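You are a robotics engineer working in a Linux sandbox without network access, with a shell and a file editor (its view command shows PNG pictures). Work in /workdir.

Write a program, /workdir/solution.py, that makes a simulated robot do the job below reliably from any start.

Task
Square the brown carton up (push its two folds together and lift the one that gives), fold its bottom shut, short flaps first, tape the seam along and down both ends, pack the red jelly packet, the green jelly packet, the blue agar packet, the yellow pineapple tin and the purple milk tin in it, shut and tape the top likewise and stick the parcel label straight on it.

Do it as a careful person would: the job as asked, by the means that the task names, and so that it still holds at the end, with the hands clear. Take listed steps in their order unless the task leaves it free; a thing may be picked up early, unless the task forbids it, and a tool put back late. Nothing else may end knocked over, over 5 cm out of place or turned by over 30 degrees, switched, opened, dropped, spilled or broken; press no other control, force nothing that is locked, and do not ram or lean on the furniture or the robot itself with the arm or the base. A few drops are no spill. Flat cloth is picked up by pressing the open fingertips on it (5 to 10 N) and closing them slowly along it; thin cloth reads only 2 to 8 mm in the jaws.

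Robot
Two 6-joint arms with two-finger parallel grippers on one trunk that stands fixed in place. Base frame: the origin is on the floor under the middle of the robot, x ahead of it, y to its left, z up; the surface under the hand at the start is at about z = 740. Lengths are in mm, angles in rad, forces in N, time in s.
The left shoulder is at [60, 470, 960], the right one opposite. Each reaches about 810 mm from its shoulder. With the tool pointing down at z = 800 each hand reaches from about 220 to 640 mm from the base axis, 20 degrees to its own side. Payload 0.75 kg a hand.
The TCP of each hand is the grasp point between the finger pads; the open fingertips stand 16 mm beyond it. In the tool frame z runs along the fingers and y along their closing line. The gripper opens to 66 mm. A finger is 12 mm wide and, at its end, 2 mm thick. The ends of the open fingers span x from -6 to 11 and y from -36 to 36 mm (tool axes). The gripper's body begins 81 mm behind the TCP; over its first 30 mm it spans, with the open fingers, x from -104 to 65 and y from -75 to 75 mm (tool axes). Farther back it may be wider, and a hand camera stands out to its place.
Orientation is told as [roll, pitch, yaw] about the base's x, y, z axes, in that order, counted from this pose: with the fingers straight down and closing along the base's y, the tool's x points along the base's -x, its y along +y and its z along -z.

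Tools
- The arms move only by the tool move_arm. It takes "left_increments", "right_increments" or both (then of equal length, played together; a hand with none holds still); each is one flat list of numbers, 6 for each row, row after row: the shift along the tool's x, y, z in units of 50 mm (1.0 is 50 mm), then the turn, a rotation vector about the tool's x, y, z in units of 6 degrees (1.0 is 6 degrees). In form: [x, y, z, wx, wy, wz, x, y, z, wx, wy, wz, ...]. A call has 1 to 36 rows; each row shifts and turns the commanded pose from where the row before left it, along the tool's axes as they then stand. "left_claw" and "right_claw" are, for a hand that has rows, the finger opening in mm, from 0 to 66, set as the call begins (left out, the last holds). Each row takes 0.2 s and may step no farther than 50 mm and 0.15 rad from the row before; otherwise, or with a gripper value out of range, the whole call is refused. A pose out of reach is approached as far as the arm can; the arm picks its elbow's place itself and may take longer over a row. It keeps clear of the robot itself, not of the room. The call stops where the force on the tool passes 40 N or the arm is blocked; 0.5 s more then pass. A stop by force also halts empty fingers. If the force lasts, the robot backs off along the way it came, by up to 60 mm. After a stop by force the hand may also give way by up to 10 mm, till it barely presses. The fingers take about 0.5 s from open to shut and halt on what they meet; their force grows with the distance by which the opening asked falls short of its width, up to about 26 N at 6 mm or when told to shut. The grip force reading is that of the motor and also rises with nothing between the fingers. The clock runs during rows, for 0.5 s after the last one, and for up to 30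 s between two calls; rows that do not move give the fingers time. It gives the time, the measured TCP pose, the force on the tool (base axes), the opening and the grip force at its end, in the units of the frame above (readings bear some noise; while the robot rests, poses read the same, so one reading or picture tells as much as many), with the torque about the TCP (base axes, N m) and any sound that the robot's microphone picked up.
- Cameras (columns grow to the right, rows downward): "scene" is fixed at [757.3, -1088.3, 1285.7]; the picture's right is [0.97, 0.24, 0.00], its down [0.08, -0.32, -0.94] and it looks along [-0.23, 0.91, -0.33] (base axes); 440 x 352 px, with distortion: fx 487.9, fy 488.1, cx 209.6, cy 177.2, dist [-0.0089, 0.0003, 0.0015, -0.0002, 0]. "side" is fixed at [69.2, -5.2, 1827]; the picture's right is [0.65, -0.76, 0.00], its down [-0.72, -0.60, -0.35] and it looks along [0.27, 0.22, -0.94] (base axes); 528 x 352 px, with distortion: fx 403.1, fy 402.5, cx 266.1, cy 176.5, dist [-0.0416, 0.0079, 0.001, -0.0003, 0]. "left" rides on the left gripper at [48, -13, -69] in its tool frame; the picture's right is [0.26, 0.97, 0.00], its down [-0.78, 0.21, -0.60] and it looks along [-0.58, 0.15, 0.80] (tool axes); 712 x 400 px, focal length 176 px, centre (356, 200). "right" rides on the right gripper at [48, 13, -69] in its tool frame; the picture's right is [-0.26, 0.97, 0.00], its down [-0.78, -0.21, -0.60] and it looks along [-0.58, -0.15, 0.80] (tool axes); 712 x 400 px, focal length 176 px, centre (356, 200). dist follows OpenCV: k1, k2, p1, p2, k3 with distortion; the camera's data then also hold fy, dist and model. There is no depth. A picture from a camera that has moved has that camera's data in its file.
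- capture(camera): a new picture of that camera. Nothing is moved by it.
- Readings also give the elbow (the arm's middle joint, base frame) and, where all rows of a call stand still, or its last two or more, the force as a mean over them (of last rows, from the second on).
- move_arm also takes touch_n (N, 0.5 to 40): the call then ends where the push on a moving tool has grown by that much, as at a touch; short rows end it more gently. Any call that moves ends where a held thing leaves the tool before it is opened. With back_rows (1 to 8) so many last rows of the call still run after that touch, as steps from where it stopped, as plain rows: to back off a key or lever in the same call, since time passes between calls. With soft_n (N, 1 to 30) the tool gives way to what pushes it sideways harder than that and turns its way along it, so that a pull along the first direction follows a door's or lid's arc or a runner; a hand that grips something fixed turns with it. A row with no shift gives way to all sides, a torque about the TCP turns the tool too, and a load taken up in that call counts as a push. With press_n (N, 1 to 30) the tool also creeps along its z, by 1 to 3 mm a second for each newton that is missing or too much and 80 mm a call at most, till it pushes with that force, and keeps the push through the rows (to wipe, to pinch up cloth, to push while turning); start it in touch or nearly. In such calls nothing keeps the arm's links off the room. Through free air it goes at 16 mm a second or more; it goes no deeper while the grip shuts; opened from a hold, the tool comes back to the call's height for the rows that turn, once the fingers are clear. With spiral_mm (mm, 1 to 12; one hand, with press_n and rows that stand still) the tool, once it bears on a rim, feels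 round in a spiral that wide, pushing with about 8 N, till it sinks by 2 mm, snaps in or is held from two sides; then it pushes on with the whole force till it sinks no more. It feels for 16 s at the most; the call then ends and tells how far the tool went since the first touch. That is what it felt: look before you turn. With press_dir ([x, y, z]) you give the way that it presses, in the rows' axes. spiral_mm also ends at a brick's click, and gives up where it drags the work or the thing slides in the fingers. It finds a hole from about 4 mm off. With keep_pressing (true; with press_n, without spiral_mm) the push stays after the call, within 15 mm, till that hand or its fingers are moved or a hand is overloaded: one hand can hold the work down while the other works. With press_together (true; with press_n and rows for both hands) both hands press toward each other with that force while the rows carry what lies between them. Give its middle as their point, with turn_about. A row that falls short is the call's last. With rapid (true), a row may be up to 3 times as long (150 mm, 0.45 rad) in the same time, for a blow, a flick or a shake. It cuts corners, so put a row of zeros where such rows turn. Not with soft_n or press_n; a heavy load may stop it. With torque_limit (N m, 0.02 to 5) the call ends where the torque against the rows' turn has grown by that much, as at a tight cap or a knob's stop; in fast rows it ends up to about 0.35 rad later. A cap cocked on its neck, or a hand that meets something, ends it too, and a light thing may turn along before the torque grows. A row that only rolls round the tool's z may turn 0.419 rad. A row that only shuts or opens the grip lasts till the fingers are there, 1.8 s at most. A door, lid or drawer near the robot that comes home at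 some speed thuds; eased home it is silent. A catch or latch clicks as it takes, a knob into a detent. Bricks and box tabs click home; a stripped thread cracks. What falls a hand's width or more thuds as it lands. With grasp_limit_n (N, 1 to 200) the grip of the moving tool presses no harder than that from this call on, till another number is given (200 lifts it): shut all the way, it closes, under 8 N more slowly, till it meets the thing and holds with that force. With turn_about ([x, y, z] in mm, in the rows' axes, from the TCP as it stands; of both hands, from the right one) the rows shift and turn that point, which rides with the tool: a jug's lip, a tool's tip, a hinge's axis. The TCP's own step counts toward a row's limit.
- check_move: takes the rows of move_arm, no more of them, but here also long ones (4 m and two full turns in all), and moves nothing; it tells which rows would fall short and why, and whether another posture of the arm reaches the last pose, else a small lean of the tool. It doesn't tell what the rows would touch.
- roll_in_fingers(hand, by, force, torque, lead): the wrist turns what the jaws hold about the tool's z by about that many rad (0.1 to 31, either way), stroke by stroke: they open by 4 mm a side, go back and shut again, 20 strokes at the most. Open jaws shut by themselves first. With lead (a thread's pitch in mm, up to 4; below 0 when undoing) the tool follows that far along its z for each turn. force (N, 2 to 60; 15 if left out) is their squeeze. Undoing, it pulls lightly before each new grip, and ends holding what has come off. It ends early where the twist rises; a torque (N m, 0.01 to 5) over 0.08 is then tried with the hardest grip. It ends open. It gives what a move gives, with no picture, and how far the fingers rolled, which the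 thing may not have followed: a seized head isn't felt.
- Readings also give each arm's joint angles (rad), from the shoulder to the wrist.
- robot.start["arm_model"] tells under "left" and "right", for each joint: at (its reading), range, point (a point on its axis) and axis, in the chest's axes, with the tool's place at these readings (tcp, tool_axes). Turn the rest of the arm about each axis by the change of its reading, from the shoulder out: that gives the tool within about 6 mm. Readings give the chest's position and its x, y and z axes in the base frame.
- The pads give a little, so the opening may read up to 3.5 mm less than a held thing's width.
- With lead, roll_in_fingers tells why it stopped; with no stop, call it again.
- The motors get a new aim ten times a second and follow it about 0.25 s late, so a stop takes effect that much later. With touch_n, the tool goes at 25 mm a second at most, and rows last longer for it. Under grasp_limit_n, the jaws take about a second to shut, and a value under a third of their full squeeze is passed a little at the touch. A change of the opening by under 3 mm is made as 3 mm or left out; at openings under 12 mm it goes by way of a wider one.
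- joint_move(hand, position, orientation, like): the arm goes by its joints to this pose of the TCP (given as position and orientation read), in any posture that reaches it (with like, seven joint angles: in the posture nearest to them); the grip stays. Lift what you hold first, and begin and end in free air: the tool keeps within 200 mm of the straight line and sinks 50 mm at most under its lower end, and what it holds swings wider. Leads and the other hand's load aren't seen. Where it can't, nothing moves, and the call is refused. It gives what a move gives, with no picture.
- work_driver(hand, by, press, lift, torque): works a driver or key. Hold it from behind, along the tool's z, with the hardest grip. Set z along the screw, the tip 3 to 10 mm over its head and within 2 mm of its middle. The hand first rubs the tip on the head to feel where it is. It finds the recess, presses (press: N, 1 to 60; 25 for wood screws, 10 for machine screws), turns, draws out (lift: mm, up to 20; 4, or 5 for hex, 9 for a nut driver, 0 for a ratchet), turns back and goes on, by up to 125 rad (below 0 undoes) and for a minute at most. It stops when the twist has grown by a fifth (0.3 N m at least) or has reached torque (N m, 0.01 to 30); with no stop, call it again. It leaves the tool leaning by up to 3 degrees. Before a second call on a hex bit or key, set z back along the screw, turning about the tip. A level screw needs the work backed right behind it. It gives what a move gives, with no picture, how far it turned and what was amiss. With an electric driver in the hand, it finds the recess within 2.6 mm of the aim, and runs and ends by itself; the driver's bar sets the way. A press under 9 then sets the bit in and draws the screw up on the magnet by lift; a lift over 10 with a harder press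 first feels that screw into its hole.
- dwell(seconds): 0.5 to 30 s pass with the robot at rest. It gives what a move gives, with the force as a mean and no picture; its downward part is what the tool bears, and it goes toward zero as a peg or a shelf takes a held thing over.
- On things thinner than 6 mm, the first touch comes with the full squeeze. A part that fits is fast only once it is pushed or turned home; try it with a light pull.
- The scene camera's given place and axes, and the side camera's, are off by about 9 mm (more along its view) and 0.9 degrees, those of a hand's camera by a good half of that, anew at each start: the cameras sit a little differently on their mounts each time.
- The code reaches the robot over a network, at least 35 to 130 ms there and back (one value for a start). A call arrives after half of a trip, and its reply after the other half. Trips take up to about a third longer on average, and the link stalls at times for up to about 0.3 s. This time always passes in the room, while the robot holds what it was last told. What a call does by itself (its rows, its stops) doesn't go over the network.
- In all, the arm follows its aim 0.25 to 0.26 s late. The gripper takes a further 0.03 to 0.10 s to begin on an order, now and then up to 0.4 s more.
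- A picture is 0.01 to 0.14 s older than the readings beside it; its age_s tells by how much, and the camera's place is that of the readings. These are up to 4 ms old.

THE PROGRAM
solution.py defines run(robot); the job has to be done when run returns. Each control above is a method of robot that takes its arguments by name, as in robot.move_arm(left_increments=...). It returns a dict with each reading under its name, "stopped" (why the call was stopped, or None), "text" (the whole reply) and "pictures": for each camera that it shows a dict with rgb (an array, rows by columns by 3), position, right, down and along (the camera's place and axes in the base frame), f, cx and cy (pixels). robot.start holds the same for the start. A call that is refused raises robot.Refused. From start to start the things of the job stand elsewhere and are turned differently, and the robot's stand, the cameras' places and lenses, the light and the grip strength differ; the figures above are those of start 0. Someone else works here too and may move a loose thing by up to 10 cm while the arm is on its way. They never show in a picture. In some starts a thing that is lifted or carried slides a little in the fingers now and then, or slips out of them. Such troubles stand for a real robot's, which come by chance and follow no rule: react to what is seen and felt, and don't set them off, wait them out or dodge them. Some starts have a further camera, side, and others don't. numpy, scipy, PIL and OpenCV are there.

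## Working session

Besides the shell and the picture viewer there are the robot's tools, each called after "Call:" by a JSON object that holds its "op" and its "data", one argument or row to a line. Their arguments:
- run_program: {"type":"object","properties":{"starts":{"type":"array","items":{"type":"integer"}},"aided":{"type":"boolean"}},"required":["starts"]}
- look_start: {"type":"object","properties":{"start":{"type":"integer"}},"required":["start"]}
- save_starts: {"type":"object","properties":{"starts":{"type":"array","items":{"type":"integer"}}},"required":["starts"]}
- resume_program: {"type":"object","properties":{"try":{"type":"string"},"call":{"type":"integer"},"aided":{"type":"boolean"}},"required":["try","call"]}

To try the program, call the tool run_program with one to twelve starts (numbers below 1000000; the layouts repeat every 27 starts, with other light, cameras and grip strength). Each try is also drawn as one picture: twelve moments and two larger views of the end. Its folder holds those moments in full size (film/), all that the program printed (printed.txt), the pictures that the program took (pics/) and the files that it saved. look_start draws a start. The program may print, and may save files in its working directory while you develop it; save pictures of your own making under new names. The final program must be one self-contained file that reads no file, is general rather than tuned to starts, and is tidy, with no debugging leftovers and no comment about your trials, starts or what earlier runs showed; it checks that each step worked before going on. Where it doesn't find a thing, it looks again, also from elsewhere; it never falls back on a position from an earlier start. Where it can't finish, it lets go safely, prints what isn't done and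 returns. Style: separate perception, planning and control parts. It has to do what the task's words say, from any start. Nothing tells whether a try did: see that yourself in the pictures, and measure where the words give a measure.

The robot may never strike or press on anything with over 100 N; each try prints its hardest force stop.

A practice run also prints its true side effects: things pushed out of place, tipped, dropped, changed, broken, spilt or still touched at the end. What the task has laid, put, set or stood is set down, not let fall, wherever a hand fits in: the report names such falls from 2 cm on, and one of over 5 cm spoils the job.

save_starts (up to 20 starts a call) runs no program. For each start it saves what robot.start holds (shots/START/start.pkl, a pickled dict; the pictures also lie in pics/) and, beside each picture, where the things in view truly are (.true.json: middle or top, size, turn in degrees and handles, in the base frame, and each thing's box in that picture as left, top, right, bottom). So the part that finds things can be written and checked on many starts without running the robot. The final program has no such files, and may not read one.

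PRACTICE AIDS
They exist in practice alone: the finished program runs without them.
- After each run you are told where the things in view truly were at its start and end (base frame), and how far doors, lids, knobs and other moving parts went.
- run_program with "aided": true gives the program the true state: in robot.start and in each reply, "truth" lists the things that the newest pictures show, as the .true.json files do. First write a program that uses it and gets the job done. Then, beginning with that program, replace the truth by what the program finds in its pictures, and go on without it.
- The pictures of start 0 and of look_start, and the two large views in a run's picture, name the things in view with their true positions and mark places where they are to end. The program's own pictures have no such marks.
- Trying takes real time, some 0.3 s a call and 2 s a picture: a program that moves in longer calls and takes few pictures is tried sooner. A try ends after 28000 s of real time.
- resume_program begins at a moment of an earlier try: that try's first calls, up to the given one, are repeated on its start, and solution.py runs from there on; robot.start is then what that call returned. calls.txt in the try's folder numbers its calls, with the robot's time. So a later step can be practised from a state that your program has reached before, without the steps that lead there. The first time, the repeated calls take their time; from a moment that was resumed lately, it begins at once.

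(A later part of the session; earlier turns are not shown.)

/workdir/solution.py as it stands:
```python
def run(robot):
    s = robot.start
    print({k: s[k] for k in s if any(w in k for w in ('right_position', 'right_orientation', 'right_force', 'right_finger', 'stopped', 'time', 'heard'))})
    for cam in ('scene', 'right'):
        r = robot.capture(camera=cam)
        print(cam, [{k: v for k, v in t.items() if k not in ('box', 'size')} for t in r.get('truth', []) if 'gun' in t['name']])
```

```bash
cd /workdir && ls && wc -l prog/*.py && cat dev/build.sh && cat dev/go.sh
```

```text
__pycache__
dev
exp
pics
prog
runs
shots
solution.py
src
start0
tools
view
x
   179 prog/0_base.py
   790 prog/1_see.py
   727 prog/2_plan.py
   167 prog/3_control.py
   734 prog/4_job.py
  2597 total
#!/bin/bash
cd /workdir; cat prog/[0-9]_*.py "$@" > solution.py; python3 -m py_compile solution.py && wc -l solution.py
#!/bin/bash
# go.sh "last stage or list" "peek stages" [experiment file]: resumes by itself from the matching saved state
cd /workdir
cat > /tmp/go.py <<Q
PEEK = set('$2'.split()); WATCH = '$WATCH'.split()
ALL = 'survey park_gun square stand_up fold_bottom tape1 turn_box fill fold_top tape2 return_gun stick_label'.split()
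STAGES = '$1'.split()
if len(STAGES) == 1 and STAGES[0] in ALL: STAGES = ALL[:ALL.index(STAGES[0]) + 1]
def variant():
    n = int(open('/tmp/variant').read()); open('/tmp/variant', 'w').write(str(n + 1)); log('variant', n); return n
$([ -n "$3" ] && cat $3)
def run(robot): develop(robot, STAGES)
Q
echo ${V:-0} > /tmp/variant
dev/build.sh dev/harness.py /tmp/go.py
```

```bash
cd /workdir && cat prog/2_plan.py
```

```text
# ======================================================================================
# Planning
# ======================================================================================

# ---- From tool poses to rows of joint angles -------------------------------------------

@dataclass(frozen=True)
class Way:
    """A tool pose to go to, with the push to be exerted there (base axes)."""
    p: np.ndarray
    R: np.ndarray
    push: np.ndarray = field(default_factory=ZERO.copy)
    wrist_up: bool = False
    by_joints: bool = False


@dataclass(frozen=True)
class Row:
    q: np.ndarray
    push: np.ndarray

    def toward(self, other, share):
        return Row(self.q + (other.q - self.q) * share, self.push + (other.push - self.push) * share)


def solve(hand, p, R, wrist_up):
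    q = inverse(hand, p, R, wrist_up)
    if q is None:
        raise Unreachable(f'the {hand} hand cannot reach {np.round(p).tolist()}')
    return q


def leg(hand, start, way):
    """The row for each share of the leg from start to way: straight, or by the joints."""
    end = Row(solve(hand, way.p, way.R, way.wrist_up), way.push)
    if way.by_joints or way.wrist_up != (start.q[4] < 0):
        return lambda share: start.toward(end, share)
    first = forward(hand, start.q)
    spin = rotvec(first.R.T @ way.R)

    def row(share):
        p, R = first.p + (way.p - first.p) * share, first.R @ turn(spin * share)
        return replace(start.toward(end, share), q=solve(hand, p, R, way.wrist_up))
    return row


def pieces(hand, a, b, step, spin):
    """Into how many rows the stretch between two rows has to be cut."""
    pa, pb = forward(hand, a.q), forward(hand, b.q)
    return max(np.linalg.norm(pb.p - pa.p) / step, np.abs(b.q - a.q).max() / 0.2,
               np.linalg.norm(rotvec(pa.R.T @ pb.R)) / (spin * DEG), 1e-3)


def plan_rows(starts, ways, step, spin):
    """Cut the hands' ways into rows; the n-th ways of both hands are reached together."""
    ways = {hand: w if isinstance(w, list) else [w] for hand, w in ways.items()}
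    rows = [starts]
    for n in range(max(map(len, ways.values()))):
        legs = {hand: leg(hand, rows[-1][hand], w[min(n, len(w) - 1)]) for hand, w in ways.items()}
        count = int(np.ceil(max(pieces(hand, rows[-1][hand], legs[hand](1), step, spin)
                                for hand in ways)))
        for k in range(1, count + 1):
            last, new = rows[-1], {hand: legs[hand](k / count) for hand in ways}
            if any(np.abs(new[hand].q - last[hand].q).max() > 2.5 for hand in ways):
                raise Unreachable('a wrist would have to turn past its stop')
            cuts = int(np.ceil(max(pieces(hand, last[hand], new[hand], step, spin)
                                   for hand in ways) / 1.15))
            rows += [{hand: last[hand].toward(new[hand], c / cuts) for hand in ways}
                     for c in range(1, cuts + 1)]
    return rows[1:]


# ---- Ways that many steps share --------------------------------------------------------

def reaching(point, R, contact=(0, 0, TIP), push=ZERO, **options):
    """The way that brings a point of the tool (the fingertips, unless told) to a point."""
    return Way(point - R @ vec(*contact), R, push, **options)


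def raised(way, by):
    return replace(way, p=way.p + Z * by, push=ZERO)


def drawn_back(way, by):
    return replace(way, p=way.p - way.R[:, 2] * by, push=ZERO)


def both(steps):
    """A list of {hand: way} as {hand: list of ways}."""
    return {hand: [step[hand] for step in steps] for hand in steps[0]}


def firsts(ways):
    return {hand: series[0] for hand, series in ways.items()}


def within_reach(hand, way):
    q = inverse(hand, way.p, way.R, way.wrist_up)
    return q is not None and q[2] > 0.75


def passable(hand, ways):
    """Whether the arm can follow these ways, from the first one on."""
    try:
        plan_rows({hand: Row(solve(hand, ways[0].p, ways[0].R, False), ZERO)}, {hand: ways[1:]}, 10, 6)
    except Unreachable:
        return False
    return all(within_reach(hand, way) for way in ways)


def highest(hand, way, height):
    """The way raised to a height over the table, or as near to that as the arm reaches."""
    for rise in np.arange(TABLE + height - way.p[2], 0, -10):
        if within_reach(hand, raised(way, rise)):
            return raised(way, rise)
    return raised(way, 0)


def getting_clear(hand, way, height):
    """Back along the fingers, as far as the arm reaches, and then up."""
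    back = next((w for w in (drawn_back(way, by) for by in (50, 25)) if within_reach(hand, w)), raised(way, 0))
    return [back, highest(hand, back, height)]


def over_the_top(hand, start, end, height):
    """Up, across by the joints and down again."""
    return [highest(hand, start, height), replace(highest(hand, end, height), by_joints=True), end]


def at_joints(hand, q):
    """A way by the joints; q is given for the right arm and mirrored for the left."""
    posture = forward(hand, for_hand(hand, q))
    return Way(posture.p, posture.R, by_joints=True)


SURVEY = [vec(*q) for q in (
    (0.30, 0.05, 1.75, 0.00, 1.10, 0.10), (0.55, 0.11, 1.87, 0.18, 0.55, -0.43),
    (0.72, -0.09, 2.05, 0.79, 0.33, 0.36), (0.93, 0.12, 1.62, -0.14, 1.31, 1.07),
    (0.01, 0.64, 1.18, 1.06, 1.71, 1.90), (-0.14, 0.52, 1.46, 0.87, 1.63, -0.25),
    (-0.18, 0.58, 1.51, 0.98, 1.69, -1.77), (0.11, 0.52, 1.38, 0.47, 1.76, -2.81),
    (-0.01, -0.09, 2.47, 1.90, 0.55, -2.54), (0.76, 0.35, 1.36, -0.10, 1.14, -2.52),
    (0.35, 0.20, 1.55, 0.00, 1.20, -0.20))]

REST = vec(0.25, -0.15, 1.75, 0.0, 1.25, 0.0)
LOOKOUTS = [REST + vec(swing, lean, -0.9 * lean, 0, 0.42 - 1.45 * lean, 0)
            for swing, leans in ((0.4, (0, 0.2, 0.4)), (-0.1, (0.4, 0.2, 0))) for lean in leans]
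GLANCES = ((0, 0, 0), (70, 0, 50), (-70, 0, 50), (0, 80, 50), (0, -80, 50), (0, 0, 110))


def glance(point, R, ahead, number):
    """Looking at a point that lies ahead (tool axes); later glances come from other places."""
    return reaching(point, R, vec(*ahead) + GLANCES[number % len(GLANCES)])


# ---- The tape gun on the table ---------------------------------------------------------

GUN_WEIGHT, GUN_MIDDLE = 4.0, vec(56, 10, 37)
PAD, PAD_HEIGHT = vec(0, 0, 9), 24.0
END_GRIP, TAPE_GRIP = 90.0, 60.0
GUN_TILT = USUAL_HOLD.tilt


def gun_park(goods):
    """A place for the gun beyond whatever stands on the right."""
    return Spot(485, min(-430, min(spot.y for spot in goods) - 135), 0)


def gun_return(home):
    """The gun's own place, or a finger's width off it where the box has come to stand close by."""
    return replace(home, y=home.y - np.clip(home.y + 215, 0, 15))


def gun_held(spot, flipped, grip, rise=0.0, pitch=0.0, nearer=0.0, pad=PAD_HEIGHT):
    """The fingers on the handle, so far from the gun's middle, which is raised about its roller.

    pitch leans the fingers toward the roller; nearer draws the gun along toward the robot.
    """
    s, lever = -1 if flipped else 1, GUN_END + grip
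    u = s * (GUN_END - lever * cos(rise) + pad * sin(rise)) - nearer
    return reaching(spot.at(u, 0, lever * sin(rise) + pad * cos(rise)), aim(spot.yaw, s * pitch), PAD)


def to_handle(spot, flipped, grip, pitch=0.0):
    """Down well clear of the gun's side plate, then along the handle."""
    clear = gun_held(spot, flipped, max(grip, 74), pitch=pitch)
    return [raised(clear, 45), clear, gun_held(spot, flipped, grip, pitch=pitch)]


def for_the_wrist(spot):
    """The spot, turned by as little as it takes to keep the right wrist off its stops."""
    outward = heading(spot.at() - SHOULDER['right'])
    return replace(spot, yaw=outward + np.clip(wrap(spot.yaw - outward), -160, 160))


def gun_raising(spot, flipped, pitch):
    """The gun swings in the fingers till it nearly stands on its roller; a far one is drawn nearer."""
    roller_is_far = flipped != (cos(spot.yaw) > 0)
    nearer = cos(spot.yaw) * (max(0, spot.x - 400) if roller_is_far else max(-30, spot.x - 515))
    return [gun_held(spot, flipped, END_GRIP, 65 * k, pitch + (15 - pitch) * k, nearer * k)
            for k in (0.2, 0.4, 0.6, 0.8, 1)]


def gun_lifting(way):
    """Off the table, and round till the hand faces ahead."""
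    return [raised(way, 55), Way(way.p + 55 * Z, aim(0, 15), by_joints=True)]


def gun_picking(spot, flipped):
    """The ways to the handle, up and away, with the fingers as upright as the arm's reach allows."""
    def stages(pitch):
        raising = gun_raising(spot, flipped, pitch)
        return to_handle(spot, flipped, END_GRIP, pitch), raising, gun_lifting(raising[-1])
    options = [stages(pitch) for pitch in (0, -12, 12, -24, 24)]
    return next((option for option in options if passable('right', sum(option, []))), options[0])


def gun_laying(spot, flipped, slid=0.0):
    """The reverse of raising: the roller touches down first and is drawn to its place."""
    nearer = 25 if flipped else max(-25, spot.x - 415)
    return [gun_held(spot, flipped, END_GRIP + slid, rise, 35 * rise / 65, nearer * share, 2 * GUN_AXIS - PAD_HEIGHT)
            for rise, share in ((65, 1), (55, 0.95), (42, 0.9), (28, 0.85), (14, 0.7), (5, 0), (-0.4, 0))]


def gun_taking(spot, slid=0.0):
    """The flipped gun swings to its working angle, and from there on turns with the hand."""
    return [gun_held(spot, True, TAPE_GRIP + slid, rise, min(0, 90 - GUN_TILT - rise), -rise / 4)
            for rise in (0, 12, 25, 37, 45, 65)]


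def gun_tipping(R, p, room):
    """Onto the handle of a gun that stands on its roll, over toward a place with room, and off it again."""
    handle, foot = p - 70 * R[:, 0], p + R @ vec(*HUB, 0) - ROLL_RADIUS * Z
    sides = sorted((R[:, 2], -R[:, 2]), key=lambda side: side @ (foot - room.at()))
    for tilt, side, quarter in product((0, 25, -25), sides, (90, -90)):
        pivot, hand = foot + 25 * side, aim(heading(side) + quarter, tilt)
        leans = (about(np.cross(Z, side), angle) for angle in (0, 13, 26, 39, 52))
        ways = [reaching(pivot + lean @ (handle - pivot), lean @ hand, PAD) for lean in leans]
        ways = [drawn_back(ways[0], 70), *ways, drawn_back(ways[-1], 50)]
        if passable('right', ways):
            return ways
    raise Unreachable('the tape gun stands out of reach')


def gun_upright(spot):
    return reaching(spot.at(-90, 0, 270), aim(spot.yaw, GUN_TILT), PAD)


# ---- Squaring the carton and standing it up --------------------------------------------

CORNER, FLANK, FINGER_WIDTH = vec(-6, 0, TIP), vec(-6, 0, TIP - 12), 12.0
POKES = ((17, 46), (24, 40), (12, 50))
STOOD_UP, WORK = Spot(393, 0, -90), Spot(405, 0, -48)


def free_stretch(goods):
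    """The y of the nearest goods on the right and on the left of the carton."""
    ys = [spot.y for spot in goods]
    return max([-500] + [y for y in ys if y < -100]), min([400] + [y for y in ys if y > 0])


def squaring_place(goods):
    """Where both arms reach the flat carton's folds and both hands clear the goods."""
    right, left = free_stretch(goods)
    return Spot(430, np.clip((right + 410 + left - 266) / 2, -70, 120), -90)


def tube_place(goods, label):
    return Spot(465, np.clip(min(free_stretch(goods)[1] - 280, label.y - 350), -95, 0), -90)


def pressing_flat(spot, height, push=ZERO):
    """The fingertips on top of the flat carton."""
    return {hand: reaching(spot.at(u, -35, height), aim(spot.yaw + 90 - s * 90, 24), push=push)
            for (hand, s), u in zip(SIDES, (-50, 190))}


def dragging(start, end):
    steps = []
    for share in (0.02, 0.25, 0.5, 0.75, 1):
        now, ahead = (pressing_flat(start.toward(end, k), 10) for k in (share, share + 0.01))
        steps.append({hand: replace(way, push=1.5 * unit(ahead[hand].p - way.p) - 4 * Z) for hand, way in now.items()})
    return both(steps)


def squeezing(a, b, tilts, squeeze, apart=0.0, down=(0, 0), contacts=(CORNER, CORNER)):
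    """The left fingertips at a and the right ones at b, pushing toward each other."""
    line = unit(b - a)
    return {hand: reaching(point - s * apart * unit(line * (1, 1, 0)), aim(heading(s * line), tilt), contact,
                           s * squeeze * line - weight * Z)
            for (hand, s), point, tilt, weight, contact in zip(SIDES, (a, b), tilts, down, contacts)}


def flat_folds(spot, poke, squeeze, lifted=0.0, apart=0.0, down=0.0):
    """The flat carton between the hands; it gives most easily when poked between its layers.

    poke holds the tilts that bring the fingers' corners to that height as they stand on the table.
    """
    left, right = (FINGER_WIDTH * sin(tilt) for tilt in poke)
    a = spot.at(-LENGTH / 2, 0, left + 5 * lifted)
    b = spot.at(LENGTH / 2 + WIDTH - 10 * lifted ** 2, 0, right + 85 * lifted)
    return squeezing(a, b, (poke[0] + 12 * lifted, poke[1] - 14 * lifted), squeeze, apart, (down, down))


def open_folds(spot, shear, tipped, squeeze, apart=0.0, down=0.0):
    """The opened carton between the hands, tipped up about its lower right crease."""
    crease, rise = spot.at(LENGTH / 2, 0, BOARD + min(3, tipped)), shear - tipped
    tilts = max(17 + min(18, tipped), rise - 40), 8 + 0.4 * tipped
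    skin = BOARD * sin(rise) * spot.U
    a = crease + LENGTH * (Z * sin(tipped) - spot.U * cos(tipped)) - skin
    b = crease + WIDTH * (Z * sin(rise) + spot.U * cos(rise)) + skin
    a[2] = max(a[2], TABLE + FINGER_WIDTH * sin(tilts[0]))
    b += spot.U * (TIP - FLANK[2]) * max(0, sin(tilts[1] + rise - 90))
    return squeezing(a, b, tilts, squeeze, apart, (down, 0), (CORNER, FLANK))


def pushing_open(spot, shear):
    """The right fold is pushed up along its arc, as far as the left hand leaves room."""
    return both([open_folds(spot, angle, 0, 3, down=1) for angle in np.linspace(shear, max(shear, 66), 4)])


def overbending(start, end, shear):
    """Card springs back, so it is bent as far past square as it goes."""
    states = ((max(78, shear + 8), 10, 5), (max(94, shear + 16), 28, 5), (115, 42, 5), (135, 50, 6), (135, 50, 13))
    return both([open_folds(start.toward(end, min(1, n / 3)), *state) for n, state in enumerate(states)])


def letting_out(spot):
    states = ((125, 40, 4), (108, 25, 3), (95, 14, 2), (85, 6, 1), (80, 6, 0, 20))
    return both([open_folds(spot, *state) for state in states])


def pinch(spot, middle, tumble=90.0, tilt=24.0, beyond=0.0):
    """Both hands on the short flaps, or so far beyond; at tumble 0 these point at the robot, at 90 up."""
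    up = about(spot.U, -tumble) @ -spot.V
    return {hand: Way(spot.at(-s * (LENGTH + BOARD) / 2, 0, middle) + (SHORT_HINGE + 60 + beyond) * up,
                      aim(spot.yaw + 90, tilt)) for hand, s in SIDES}


def to_lying_flaps(tube):
    """From the robot's side onto the short flaps of the lying carton."""
    high, near, there = (pinch(spot, HALF_WIDTH, 0, tilt) for spot, tilt in
                         ((tube.shifted(v=-50), 30), (tube, 55), (tube, 65)))
    return [{hand: raised(drawn_back(high[hand], 15), 140) for hand in HANDS},
            {hand: drawn_back(near[hand], 45) for hand in HANDS},
< truncated lines 346-381 >
...opened carton: the left hand has the short flap at -u and the long flap at +v."""
    spot: Spot
    middle: float

    @property
    def top(self):
        return self.middle + LONG_HINGE + BOARD / 2

    def tips(self, u, v, over, azimuth, tilt, down=0.0):
        """The fingertips so far over the shut box's top."""
        return reaching(self.spot.at(u, v, self.top + over), aim(azimuth, tilt), push=-down * Z)

    def on_flap(self, hand, long, angle, radius, R, force=0.0, face=1):
        """The fingertips on a flap's outer (1) or inner (-1) face."""
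        s = dict(SIDES)[hand]
        out, side, hinge = (s * self.spot.V, WIDTH, LONG_HINGE) if long else (-s * self.spot.U, LENGTH, SHORT_HINGE)
        normal = face * (out * cos(angle) + Z * sin(angle))
        point = (self.spot.at(height=self.middle + hinge - 1) + out * (side + BOARD) / 2
                 + radius * (Z * cos(angle) - out * sin(angle)) + 6.5 * normal)
        return reaching(point, R, push=-force * normal)

    def straddling(self, states):
        """Both hands, closing along the box; a state is u, v, height over the top, tilt and push inward."""
        return both([{hand: replace(self.tips(-s * u, v, over, self.spot.yaw + 90, tilt), push=s * force * self.spot.U)
                      for hand, s in SIDES} for u, v, over, tilt, force in states])


OVER_SHORT_FLAP = ((156, 10, 87, 25, 0),)
SHORT_FLAP_IN = ((156, 22, 42, 18, 0), (135, 22, 39, 18, 3), (109, 22, 34, 18, 5.5), (102, 22, 23, 18, 5),
                 (104, 22, 7, 18, 2), (104, 22, -30, 18, 0))
SHORT_FLAP_DOWN = ((104, 22, 60, 18, 0), (104, 22, -30, 18, 0))
OFF_SHORT_FLAP = ((99, 22, 22, 18, 0), (120, 10, 92, 25, 0))


def folding_long(box, hand, start):
    """Closed fingers push a long flap from outside until it lies flat."""
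    R = aim(-dict(SIDES)[hand] * 90, 45)
    return [box.on_flap(hand, True, angle, 56, R, np.interp(angle, (-60, 0, 12, 88), (0, 1.5, 3, 6)))
            for angle in range(start, 91, 15)]


def outside_long(box, hand, v, over):
    """Over a long flap's edge and down on its outer side."""
    s = dict(SIDES)[hand]
    return [box.tips(-s * 20, s * v, 100, -s * 90, 45), box.tips(0, s * v, over, -s * 90, 45)]


def off_long(box, hand):
    s = dict(SIDES)[hand]
    return [box.tips(0, s * 30, 42, -s * 90, 45), box.tips(-s * 30, s * 60, 95, -s * 90, 45)]


def splaying(box, long, start):
    """From inside, the flaps are bent outward to make room for the hands."""
    def axes(hand):
        return aim(-60 if hand == 'left' else 70, 35) if long else aim(box.spot.yaw + 90, 22)
    steps = [{hand: box.on_flap(hand, long, angle, 55, axes(hand), 2 * (angle <= 0), -1) for hand in HANDS}
             for angle in (start, 0, -20, -40, -60, -80)]
    return both([{hand: raised(way, 45) for hand, way in steps[0].items()}] + steps
                + [{hand: raised(way, 85) for hand, way in steps[-2].items()}])


def on_short(box, hand, angle, radius):
    force = np.interp(angle, (-60, 0, 90), (0, 1.5, 2))
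    return box.on_flap(hand, False, angle, radius, aim(-dict(SIDES)[hand] * 90, 50), force)


def folding_short(box):
    """The splayed short flaps of the full box are pushed in with closed fingers."""
    outside = [{hand: box.tips(-s * 192, 0, over, -s * 90, 50) for hand, s in SIDES} for over in (115, 14)]
    return both(outside + [{hand: on_short(box, hand, angle, min(62, 63 - angle / 6)) for hand in HANDS}
                           for angle in (-65, -45, -30, -15, 0, 20, 40, 60, 80, 100, 114)])


def off_short(box):
    """The left hand eases its short flap; the right one leaves its own."""
    return {'left': on_short(box, 'left', 97, 40),
            'right': [box.tips(66, 0, 6, 90, 50), box.tips(80, 0, 66, 90, 50)]}


def bridging(box):
    """The right hand's open fingers come down on both short flaps."""
    return [box.tips(u, -35, over, box.spot.yaw + 90, 25)
            for u, over in ((30, 66), (22, 31), (16, 11), (6, -2), (4, -20))]


def to_far_long(box):
    return [box.tips(-75, 0, 16, -90, 50), box.tips(-110, 0, 96, -90, 50), *outside_long(box, 'left', 165, 20)]


def holding_far_long(box):
    """The left hand, keeping to its own side, folds the far long flap half way; then down, and holds it."""
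    ways = folding_long(replace(box, spot=box.spot.shifted(u=-33)), 'left', -60)
    return ways[:8], ways[8:] + [replace(ways[-1], push=-14 * Z)]


def off_bridge(box):
    """The right hand leans away from the left one as it rises."""
    return [box.tips(0, -44, 14, box.spot.yaw + 90, 34), box.tips(8, -95, 70, box.spot.yaw + 100, 40),
            outside_long(box, 'right', 165, 20)[0]]


# ---- Taping ----------------------------------------------------------------------------

# The roller's way: u, v, height over the top, the gun's lean, push along u, push down.
OVER_FIRST_EDGE = ((-122, 0, -4, 5, 2, 0), (-122, 0, 28, 8, 1, 0), (-90, 0, 28, 8, 0.5, 0))
ONTO_SEAM = ((-90, 0, 12, 8, 0.5, 14),)
SEAM_START = ((-70, 0, 12, 8, 2.5, 13),)
ALONG_SEAM = ((0, 0, 12, 15, 2.5, 13), (96, 0, 12, 45, 2.5, 9))
DOWN_SECOND_END = ((100, 0, 13, 58, 3, 0), (138, 0, 13, 62, 3, 0), (138, 0, -11, 66, 1, 2), (121, 0, -13, 68, -8, 1),
                   (121, 0, -58, 68, -8, 2))
CUTTING = ((121, 0, -56, 34, -5, 0),)
OFF_SECOND_END = ((160, 0, -56, 40, 0, 0), (190, -100, 41, 20, 0, 0))


def to_first_end(box):
    places = ((-150, -140, 160 - box.top), (-150, -60, max(-57, 75 - box.top)), (-140, 0, -57))
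    return [(*place, 0, 0, 0) for place in places]


def on_first_end(grip, number):
    """Onto the wall and up it. Too light a push lays no tape, and too hard a one pries weak fingers open."""
    push = np.interp(grip, (22, 30), (9, 10.5)) + (0, -0.8, 1)[number % 3]
    return ((-123, 0, -57, 0, 0, 0), (-121, -4, -57, -3, push, 0)), ((-121, -4, -6, 0, push, 0),)


def swing_after(given):
    """The farther the fingers have given to a push, the more the gun has swung in them."""
    return np.clip(0.17 * given, 0, 5)


def rolling(box, hold, states):
    spot = box.spot
    return [reaching(spot.at(u, v, box.top + over), about(spot.V, lean) @ aim(spot.yaw + 90, hold.tilt), hold.roller,
                     along * spot.U - down * Z) for u, v, over, lean, along, down in states]


def landing(box):
    """The left hand's open fingers press both long flaps down, then lean out of the gun's way."""
    yaw = box.spot.yaw
    return [box.tips(30, 0, over, yaw + swivel, tilt, down) for over, swivel, tilt, down in (
        (85, -18, 28, 0), (46, -18, 28, 2), (8, -18, 28, 8), (7, -42, 35, 6), (7, -60, 50, 6), (5, -65, 55, 17))]


def making_way(box):
    yaw = box.spot.yaw
    return [box.tips(30, 0, 9, yaw - 65, 55), box.tips(30, 15, 51, yaw - 65, 55), box.tips(-10, 110, 91, yaw - 52, 55)]


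def steadying(box):
    return [box.tips(-35, 0, over, box.spot.yaw - 27, 45, down) for over, down in ((61, 0), (16, 0), (5, 4), (3, 20))]


SHOWING_GUN = reaching(vec(400, -235, TABLE + 270), aim(75, GUN_TILT), PAD)


def fit_to_tape(hold):
    return abs(hold.tilt - USUAL_HOLD.tilt) < 7 and np.linalg.norm(hold.roller - USUAL_HOLD.roller) < 20


def gun_glance(number):
    return {'left': glance(SHOWING_GUN.p - 60 * Z, aim(-80, 55), (-30, 0, 250), number)}


def end_glances(box, number):
    """Each camera on the end of the box that lies on its side."""
    return {hand: glance(box.spot.at(-s * 95, 0, box.top - 30), aim(azimuth, 32), (-20, 0, 175), number)
            for (hand, s), azimuth in zip(SIDES, (-65, 85))}


# ---- Turning the box over --------------------------------------------------------------

def by_corners(spot, middle, roll, pitch, apart=1.0, squeeze=0.0, spin=180.0):
    """Open fingers astride two opposite corners; the box is rolled about the line between them."""
    diagonal = HALF_LENGTH * spot.U - HALF_WIDTH * spot.V
    rolled = about(unit(diagonal), roll)
    ways = {}
    for hand, s in SIDES:
        inward = s * unit(spot.U - spot.V)
        R = rolled @ aim(heading(inward), 90 - pitch, -s * spin)
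        point = spot.at(height=middle) + rolled @ (-s * diagonal + (33 - apart) * inward - 22 * Z)
        ways[hand] = reaching(point, R, push=s * squeeze * unit(diagonal))
    return ways


def to_corners(spot):
    """The wrists wind up beforehand, so that they can make the half turn."""
    return ([by_corners(spot, STANDING + 100, 0, 35, 70, spin=spin) for spin in (0, 60, 120, 180)]
            + [by_corners(spot, STANDING, 0, 35, apart) for apart in (45, 4)])


def off_corners(spot):
    return [by_corners(spot, middle, 180, pitch, apart)
            for middle, pitch, apart in ((SITTING - 2, -35, 2), (SITTING + 13, -35, 50), (200, -45, 60))]


def shifting(box, end):
    """The box slides along the table between the hands, whichever way its flaps stand."""
    def step(share, apart, squeeze=0, rise=0):
        return by_corners(box.spot.toward(end, share), max(box.middle, 91) + rise, 0, 35, apart, squeeze, spin=0)
    return [step(0, 70, rise=80), step(0, 45), step(0, 4), *(step(k / 4, 1, 9) for k in range(5)),
            step(1, 4), step(1, 45), step(1, 70, rise=80)]


def turning_over(start, end):
    aloft = Spot(415, 5, -52)
    return both([by_corners(start, STANDING + 25, 0, 33, squeeze=12)]
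                + [by_corners(aloft, 195, roll, 30 - roll / 3, squeeze=12) for roll in range(0, 181, 15)]
                + [by_corners(end, middle, 180, -35, squeeze=12) for middle in (140, 65)])


def turned_over(spot):
    return spot.shifted(yaw=-2 * np.arctan2(HALF_WIDTH, HALF_LENGTH) / DEG)


# ---- Packing ---------------------------------------------------------------------------

@dataclass(frozen=True)
class Cell:
    """A good's place in the box, and how the hand tilts along it and leans off its wall."""
    u: float
    v: float
    tilt: float
    lean: float


CELLS = {'red': Cell(62, 33, 28, 19), 'green': Cell(62, -33, 28, -19), 'blue': Cell(-66, -30, 8, -12),
         'yellow': Cell(-70, 32, 8, 19), 'purple': Cell(-12, 15, 0, 15)}
CARRYING = 215.0


def nearer_hand(spot):
    return 'left' if spot.y > 0 else 'right'


@dataclass(frozen=True)
class Obstacle:
    """A block on the table that the hand has to keep out of."""
    spot: Spot
    length: float
    width: float
    height: float

    def distance(self, points):
        local = (points - self.spot.at(height=self.height / 2)) @ about(Z, self.spot.yaw)
        beyond = np.abs(local) - vec(self.length, self.width, self.height) / 2
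        return (np.linalg.norm(np.maximum(beyond, 0), axis=1) + np.minimum(beyond.max(1), 0)).min()


PLATFORM = Obstacle(Spot(100, 0, 0), 200, 1200, 115)


def obstacles(goods, label, gun_spot, box):
    return [Obstacle(spot, good.length, good.width, good.height) for good, spot in goods.items()] + [
        PLATFORM,
        Obstacle(label, LABEL_LENGTH + 10, LABEL_WIDTH + 10, FEEDER + 5),
        Obstacle(label.shifted(u=25), 128, 130, FEEDER + 5),
        Obstacle(gun_spot.shifted(v=17), 2 * GUN_END, 130, 2 * GUN_AXIS),
        Obstacle(box.spot, LENGTH + 120, WIDTH + 10, box.top + 65),
        Obstacle(box.spot, LENGTH + 10, WIDTH + 120, box.top + 65)]


def hand_points(gap):
    """Points on the outside of the fingers, the gripper's body and the camera (tool axes)."""
    fingers = [(x * np.interp(back, (-TIP, 81), (6, 22)),
                y * (gap / 2 + np.interp(back, (-TIP, 0, 20, 40, 81), (2, 8, 20, 28, 42))), -back)
               for back in np.arange(-TIP, 81, 6) for x in (-1, 1) for y in (-1, 1)]
    body = [(x, y, z) for x in (-30, 0, 30) for y in (-75, -40, 0, 40, 75) for z in (-81, -115, -150)]
    ends = [(x, y, z - back) for x, z in ((-104, -85), (65, -62)) for y in (-30, 0, 30) for back in (0, 35, 70)]
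    return np.array(fingers + body + ends)


def opening_for(good):
    return min(good.width + (11 if good.lie == RIGHT_WAY_UP else 22), OPEN)


def grasps(good, spot):
    """Ways to take a good, each with how far it is from the plainest one."""
    tilt = CELLS[good.kind].tilt
    if good.round:
        usual = -80 if nearer_hand(spot) == 'left' else -20
        options = [(aim(usual + swivel, tilt), 0, abs(swivel) / 30) for swivel in (0, 20, -20, 40, -40, 60)]
    else:
        options = [(about(spot.U, lean) @ aim(spot.yaw + half_turn, tilt + more), back * cos(half_turn),
                    abs(lean) / 12 + abs(more) / 10 + back / 20 + half_turn / 90)
                   for lean in (0, 10, -10, 20, -20) for more in (0, 10, -10) for back in (0, 10)
                   for half_turn in (0, 180)]
    return [(Way(spot.at(-back, 0, good.height - 1 + 12 * abs(R[2, 1])), R), oddness) for R, back, oddness in options]


def picking(good, spot, around):
    """The plainest grasp that leaves the hand room among the obstacles around."""
    hand, points = nearer_hand(spot), hand_points(opening_for(good))

    def merit(grasp):
        way, oddness = grasp
        swept = np.vstack([points @ way.R.T + drawn_back(way, by).p for by in (0, 28, 55)])
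        return min([7] + [obstacle.distance(swept) for obstacle in around]) - oddness
    for way, _ in sorted(grasps(good, spot), key=merit, reverse=True):
        if passable(hand, [drawn_back(way, 85), way, *lifting(hand, way)]):
            return way
    raise Unreachable(f'the {good.name} lies out of reach')


def lifting(hand, way):
    """Straight off the table, then back along the fingers and up past the flaps."""
    return [raised(way, 30), *getting_clear(hand, raised(way, 30), CARRYING)]


def packing(box, good, middle):
    """The way that sets a good into its cell; middle is the good's, in the tool's axes."""
    cell, spot = CELLS[good.kind], box.spot
    height = FLOOR + good.height / 2 + good.width / 2 * sin(abs(cell.lean)) + 3
    return reaching(spot.at(cell.u, cell.v, height), about(spot.U, cell.lean) @ aim(spot.yaw, cell.tilt), middle)


# ---- The label -------------------------------------------------------------------------

LABEL_V, LABEL_BITE = -30.0, 12.0


def at_label(spot, u, height, tilt=70):
    """The left fingers, one above the other, pointing along the label."""
    return reaching(spot.at(u, 0, height), aim(spot.yaw, tilt, 90), wrist_up=True)


def peeling(label):
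    end = LABEL_BITE - LABEL_LENGTH / 2
    return [at_label(label, end - back, FEEDER + up)
            for back, up in ((45, 22), (0, 2), (30, 12), (100, 42), (120, 102))]


def laying_label(box):
    """The drooping far end touches first; the hand then sinks and draws back."""
    line = box.spot.shifted(v=LABEL_V)
    return [at_label(line, u, box.top + over, tilt) for u, over, tilt in (
        (-26, 95, 70), (-26, 58, 70), (-32, 40, 68), (-40, 23, 65), (-44, 6, 62),
        (-44, 13, 62), (-80, 17, 62), (-130, 65, 62))]


def ready_to_dab(box):
    return box.tips(120, -100, 165, 60, 20)


def dabbing(box, u):
    return [box.tips(u, LABEL_V + v, over, box.spot.yaw + 90, 20, down)
            for v in (-18, 18) for over, down in ((14, 0), (2, 7), (14, 0))]
```

```bash
cd /workdir && sed -n 1,380p prog/4_job.py
```

```text
# ======================================================================================
# The job
# ======================================================================================

GENTLE, LIGHT, FIRM = 10, 12, 200
BUMP = 20
TRIES = 3
FLAT = 8
UPRIGHT, SPLAYED, AJAR, SHUT = (0,) * 4, (-45,) * 4, (55, 85, 55, 85), (90,) * 4
HALF_FOLDED = [(near, short, far, short) for short in (75, -45) for near, far in product((55, 0, -45), repeat=2)]


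class Job:
    """The steps, each of which looks before it acts and checks what it did."""

    def __init__(self, robot):
        self.calibration = Calibration()
        self.arms = Arms(robot, self.calibration)
        self.carton = self.box = self.label = self.gun = self.gun_home = self.gun_place = self.hold = None
        self.shear, self.flaps, self.flipped, self.gun_astray = 2.0, UPRIGHT, False, False
        self.goods, self.views, self.set_down = {}, [], None

    def steps(self):
        return (('find the things', self.survey), ('lay the tape gun ready', self.park_gun),
                ('square the carton up', self.square), ('stand it up', self.stand_up),
                ('fold its bottom shut', self.fold_bottom), ('tape the bottom', self.tape),
                ('turn the box over', self.turn_box), ('pack the goods', self.fill),
                ('fold the top shut', self.fold_top), ('tape the top', self.tape),
                ('put the tape gun back', self.return_gun), ('stick the label on', self.stick_label))

    # ---- Trying and letting go ---------------------------------------------------------

    def repeat(self, failure, act, done, tries=TRIES):
        """Call act(number) till done() tells that it has worked, and give what that told."""
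        for number in range(tries):
            try:
                act(number)
            except Mishap:
                self.let_go()
            result = done()
            if result:
                return result
        raise Trouble(failure)

    def let_go(self):
        """Set down what a hand still holds, open both and lift them clear."""
        arms = self.arms
        for _ in range(TRIES):
            with suppress(Mishap):
                if self.set_down:
                    self.set_down()
                break
        self.set_down = None
        for hand in HANDS:
            arms.carry(hand)
        with suppress(Mishap):
            arms.stay(HANDS, 4, claw=OPEN)
        for hand in sorted(HANDS, key=lambda h: -arms.pose(h).p[2]):
            with suppress(Mishap):
                arms.move({hand: getting_clear(hand, arms.goal(hand), 260)}, step=15)
            with suppress(Mishap):
                arms.jump(hand, for_hand(hand, REST))

    # ---- Looking -----------------------------------------------------------------------

    def look(self, ways, height=0):
        self.arms.travel(ways, height, claw=OPEN)
        self.views = [self.arms.view(hand) for hand in ways]
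        return self.views

    def sweep(self, postures, height=0, hands=HANDS):
        """Pictures from the hands in a series of postures."""
        return [view for n, q in enumerate(postures)
                for view in self.look({hand: at_joints(hand, q) for hand in hands}, 0 if n else height)]

    def search(self, find, glances, height, tries=len(GLANCES)):
        """Look from one place after another till find(views) gives something."""
        for number in range(tries):
            with suppress(Mishap):
                found = find(self.look(glances(number), height))
                if found:
                    return found
        return None

    def follow_up(self, find, glances, spot, height):
        """Look at a thing from close by till it is seen where it was expected; None if it is lost."""
        for _ in range(TRIES):
            expected, spot = spot, self.search(lambda views: find(views, spot), lambda n: glances(spot, n), height)
            if not spot or spot.distance(expected) < 20:
                return spot
        return None

    def survey(self):
        def act(number):
            postures = [q + vec(-0.12 * number, 0, 0, 0, 0, 0) for q in SURVEY]
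            for hand in HANDS:
                self.arms.jump(hand, for_hand(hand, postures[0]))
            views = self.sweep(postures)
            self.carton = calibrate(views, self.calibration)
            self.gun = likeliest(views, sought_gun(False))
            self.label = likeliest(views, sought_label())
            self.goods = {good: likeliest(views, sought_good(good), self.gun if good.kind == 'red' else None)
                          for good in GOODS}
            self.arms.rest(*HANDS)

        def likeliest(views, sought, avoid=None):
            return next(iter(sought.guess(views, avoid=avoid)), None)

        def done():
            return all((self.carton, self.gun, self.label, *self.goods.values()))
        self.repeat('not all of them are to be seen', act, done)

    # ---- The tape gun on the table -----------------------------------------------------

    def see_gun(self):
        def find(views, spot):
            found = find_gun(views, spot, self.flipped)
            if found:
                self.flipped = found[1]
            return found and found[0]

        def glances(spot, number):
            handle = spot.at(95 if self.flipped else -75, 0, GUN_AXIS)
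            return {'right': glance(handle, aim(spot.yaw, 0), (0, 0, 90), number)}
        found = not self.gun_astray and self.follow_up(find, glances, self.gun, 200)
        if found:
            self.gun = found
        else:
            self.seek_gun()

    def seek_gun(self):
        """Look for the gun from high up; one that stands on its roll is tipped onto its side."""
        self.gun_astray = True
        for swing in (0, 0.15, -0.2) * 2:
            with suppress(Mishap):
                postures = [q + vec(swing, 0, 0, 0, 0, 0) for q in LOOKOUTS]
                lie, pose = find_fallen_gun(self.sweep(postures, 290, ['right']))
                if lie and lie.flat:
                    self.gun, self.flipped = Spot(*pose[1][:2], wrap(heading(pose[0][:, 1]) - 90)), lie.flipped
                    return
                if lie:
                    self.tip_gun_over(gun_tipping(*pose, self.gun_place or self.gun))
        raise Trouble('the tape gun cannot be found lying flat')

    def tip_gun_over(self, ways):
        arms = self.arms
        arms.travel({'right': ways[0]}, 290, claw=56)
        arms.move({'right': ways[1]}, step=5, touch=BUMP)
        arms.stay(['right'], 7, claw=0, grip=FIRM)
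        arms.move({'right': ways[2:-1]}, step=10)
        arms.stay(['right'], 4, claw=56)
        arms.move({'right': ways[-1]}, step=12)

    def check_gun(self):
        if not 15 < self.arms.gap('right') < 27:
            raise Mishap('the fingers do not hold the tape gun')

    def gun_lies(self, flipped, spot, distance):
        return self.flipped == flipped and self.gun.is_near(spot, distance, 18)

    def grasp_gun(self, ways):
        """Take the handle lightly, so that the gun can swing in the fingers."""
        self.arms.travel({'right': ways[0]}, 290 if self.gun_astray else 0, claw=52)
        self.arms.move({'right': ways[1:]}, step=10)
        self.gun_astray = True
        self.arms.stay(['right'], 9, claw=0, grip=LIGHT)
        self.check_gun()
        self.arms.carry('right', Load(GUN_WEIGHT / 3))

    def lower_gun(self, laying, spot, flipped, rescue=False):
        """Feel for the table with the roller, let the gun swing down and let go of it.

        laying(slid) gives the ways for a gun that has slid so far through the fingers.
        """
        arms, touch, slid = self.arms, raised(laying(0)[0], 7 if flipped else 0), 0
        self.check_gun()
        if rescue:
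            arms.move({'left': getting_clear('left', arms.goal('left'), 290)}, step=15)
            arms.move({'right': over_the_top('right', arms.goal('right'), raised(touch, 105), 390)}, step=20)
        else:
            arms.move({'right': raised(touch, 50)}, step=20)
        try:
            arms.move({'right': touch}, step=5, touch=BUMP)
        except Stopped:
            self.check_gun()
            slid = np.clip((arms.pose('right').p[2] - touch.p[2]) / sin(65), 0, 85)
        arms.carry('right', Load(GUN_WEIGHT / 3))
        arms.move({'right': laying(slid)[1:]}, step=15, claw=0, grip=LIGHT)
        self.check_gun()
        self.gun, self.flipped, self.set_down, self.gun_astray = spot, flipped, None, False
        arms.carry('right')
        arms.stay(['right'], 4, claw=55)
        arms.shift('right', Z * 60)

    def turn_gun_over(self, flipped, target):
        """Turn the gun end over end till it lies at target, flipped or not; between turns it lies at its place."""
        def act(number):
            over = not self.flipped
            spot = target if over == flipped else self.gun_place
            approach, raising, leaving = gun_picking(for_the_wrist(self.gun), self.flipped)
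            lay_down = partial(self.lower_gun, partial(gun_laying, spot, over), spot, over)
            self.grasp_gun(approach)
            arms.move({'right': raising}, step=15)
            arms.stay(['right'], 3, claw=0, grip=FIRM)
            arms.carry('right', Load(GUN_WEIGHT))
            self.set_down = partial(lay_down, rescue=True)
            arms.move({'right': leaving}, step=20)
            lay_down()

        def done():
            self.see_gun()
            return self.gun_lies(flipped, target, 28)
        arms = self.arms
        self.repeat('the tape gun cannot be turned over', act, done, 2 * TRIES)

    def ready_gun(self):
        self.see_gun()
        if not self.gun_lies(True, self.gun_place, 60):
            self.turn_gun_over(True, self.gun_place)

    def park_gun(self):
        self.see_gun()
        self.gun_home, self.gun_place = self.gun, gun_park(self.goods.values())
        self.turn_gun_over(True, self.gun_place)
        self.arms.rest('right')

    def return_gun(self):
        self.arms.rest('left')
        self.see_gun()
        self.turn_gun_over(False, gun_return(self.gun_home))
        self.arms.rest('right')

    # ---- Setting the carton up ---------------------------------------------------------

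    def see_lying(self):
        middle = self.carton.shifted(u=WIDTH / 2 * cos(self.shear))
        top = 40 + 0.8 * WIDTH * sin(self.shear)
        found = self.search(lambda views: find_lying(views, self.carton, self.shear),
                            lambda n: box_glance(middle, top, n), 260)
        if not found:
            raise Trouble('the carton is not to be found')
        self.carton, self.shear = found.spot, found.values[3]

    def bring_carton(self):
        """Drag the flat carton to where both arms reach its folds."""
        def act(number):
            arms.travel(pressing_flat(self.carton, 40), 160, claw=40)
            arms.move(pressing_flat(self.carton, 10, -4 * Z), step=8, hold=1)
            arms.move(dragging(self.carton, place), step=10, spin=3)
            self.carton = place
            arms.move({hand: [replace(way, push=-2 * Z), raised(way, 40)]
                       for hand, way in pressing_flat(place, 10).items()}, step=12)

        def done():
            self.see_lying()
            return self.carton.is_near(place, 20, 8)
        arms, place = self.arms, squaring_place(self.goods.values())
        if not done():
            self.repeat('the carton cannot be brought within reach', act, done, TRIES + 1)

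    def corner(self, hand):
        posture = self.arms.pose(hand)
        return posture.p + posture.R @ CORNER

    def span(self):
        return np.linalg.norm(self.corner('left') - self.corner('right'))

    def take_folds(self, poke):
        """Fingertips jam when they slide on the table, so the left hand hovers as it closes up."""
        arms, upright = self.arms, (3, poke[1])
        for apart in (12, 19):
            beside = flat_folds(self.carton, upright, 0, apart=apart, down=1)
            arms.travel({hand: raised(way, 30) for hand, way in beside.items()}, 160, claw=56)
            arms.move(beside, step=8, hold=1)
            if all(arms.pose(hand).p[2] < beside[hand].p[2] + 6 for hand in HANDS):
                break
        hover = arms.pose('left').p[2] - beside['left'].p[2] + 2.5
        stop = self.carton.local(self.corner('right'))[0]
        spot = self.carton.shifted(u=stop - LENGTH / 2 - WIDTH)
        pushing = flat_folds(spot, upright, 5)['left']
        arms.move({'left': [raised(beside['left'], hover + 1), replace(pushing, p=pushing.p + Z * hover)]},
                  step=5, hold=2)
        fold = spot.shifted(u=spot.local(self.corner('left'))[0] + LENGTH / 2)
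        landed = flat_folds(fold, poke, 0, apart=2, down=1)['left']
        arms.move({'left': [raised(landed, hover + 2), landed]}, step=5, spin=4, hold=1)
        self.carton = spot.toward(fold, 0.5)
        arms.move(flat_folds(self.carton, poke, 8, down=1), hold=2)

    def break_open(self, poke):
        """Push the flat carton's folds together and lift the right one till it gives."""
        self.take_folds(poke)
        arms, spot = self.arms, self.carton
        near = self.carton = replace(spot, x=385)
        arms.move(both([flat_folds(spot.toward(near, k), poke, 8, k) for k in (0.1, 0.4, 0.7, 1)]), step=10, hold=1)
        flat = self.span()
        for squeeze in range(11, 30, 2):
            arms.move(flat_folds(near, poke, squeeze, 1), hold=1)
            if self.span() < flat - 8:
                self.shear = 45
                return
        arms.move(both([flat_folds(near, poke, 7, k) for k in (1, 0.6, 0.3, 0)]), step=10)
        arms.move(flat_folds(near, poke, 0, apart=14), step=8)
        raise Mishap('the fold does not give')

    def take_open_folds(self):
        beside = open_folds(self.carton, self.shear, 0, 0, 12)
        self.arms.travel({hand: raised(way, 30) for hand, way in beside.items()}, 200, claw=56)
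        self.arms.move(beside, step=8)

    def square(self):
        def act(number):
            if self.shear < FLAT:
                self.bring_carton()
            for hand in HANDS:
                arms.carry(hand, Load(contact=CORNER))
            if self.shear < FLAT:
                self.break_open(POKES[number % len(POKES)])
            else:
                self.take_open_folds()
            arms.move(pushing_open(self.carton, self.shear), step=7)
            arms.move(overbending(self.carton, place, self.shear), step=8, hold=3)
            arms.move(letting_out(place), step=8)
            self.carton, self.shear = place, 80
            for hand in HANDS:
                arms.carry(hand)

        def done():
            self.see_lying()
            return self.shear > 55
        arms, place = self.arms, tube_place(self.goods.values(), self.label)
        self.repeat('the carton does not open', act, done, 2 * TRIES)

    def pinch_flaps(self):
        self.arms.stay(HANDS, 7, claw=0, grip=LIGHT)
        if min(map(self.arms.gap, HANDS)) < BOARD / 3:
            raise Mishap('the fingers missed a flap')

    def stand_up(self):
        def act(number):
            if number:
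                self.see_lying()
                if self.shear < 55:
                    self.square()
            tube = self.carton.shifted(u=WIDTH / 2 * cos(self.shear))
            ways = to_lying_flaps(tube)
            arms.travel(ways[0], 260, claw=40)
            arms.move(both(ways[1:-1]))
            arms.move(ways[-1], step=10)
            self.pinch_flaps()
            arms.move(tumbling(tube, STOOD_UP), step=15)
            arms.move(pinch(STOOD_UP, STANDING - 2, tilt=-25), step=5)
            arms.stay(HANDS, 4, claw=20)
            self.box = Box(STOOD_UP, STANDING)
            self.carry_box()
        arms, self.box = self.arms, Box(STOOD_UP, STANDING)
        self.repeat('the carton does not stand', act, lambda: self.sees_box(UPRIGHT))

    # ---- The opened box ----------------------------------------------------------------

    def sees_box(self, *looks, kind='card', hands=HANDS, afar=False):
        """Look for the box, its upper flaps at about one of these sets of angles; update its place and theirs."""
        box = self.box
        top = box.top + FLAP * max(0, cos(np.abs(looks[0]).min()))

        def glances(number):
            ways = box_glance(box.spot, top, number, afar)
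            return {hand: ways[hand] for hand in hands}
        found = self.search(lambda views: find_box(views, box.spot, box.middle, looks, kind), glances, top + 45)
        if found:
            self.box, self.flaps = replace(box, spot=found.spot), tuple(found.values[4:])
        return bool(found)

    def see_box(self, *looks, **options):
        if not self.sees_box(*looks, **options):
            raise Trouble('the box is not to be found')

    def carry_box(self):
        """The fingers stand open astride the upright short flaps: take the box to the work place."""
```

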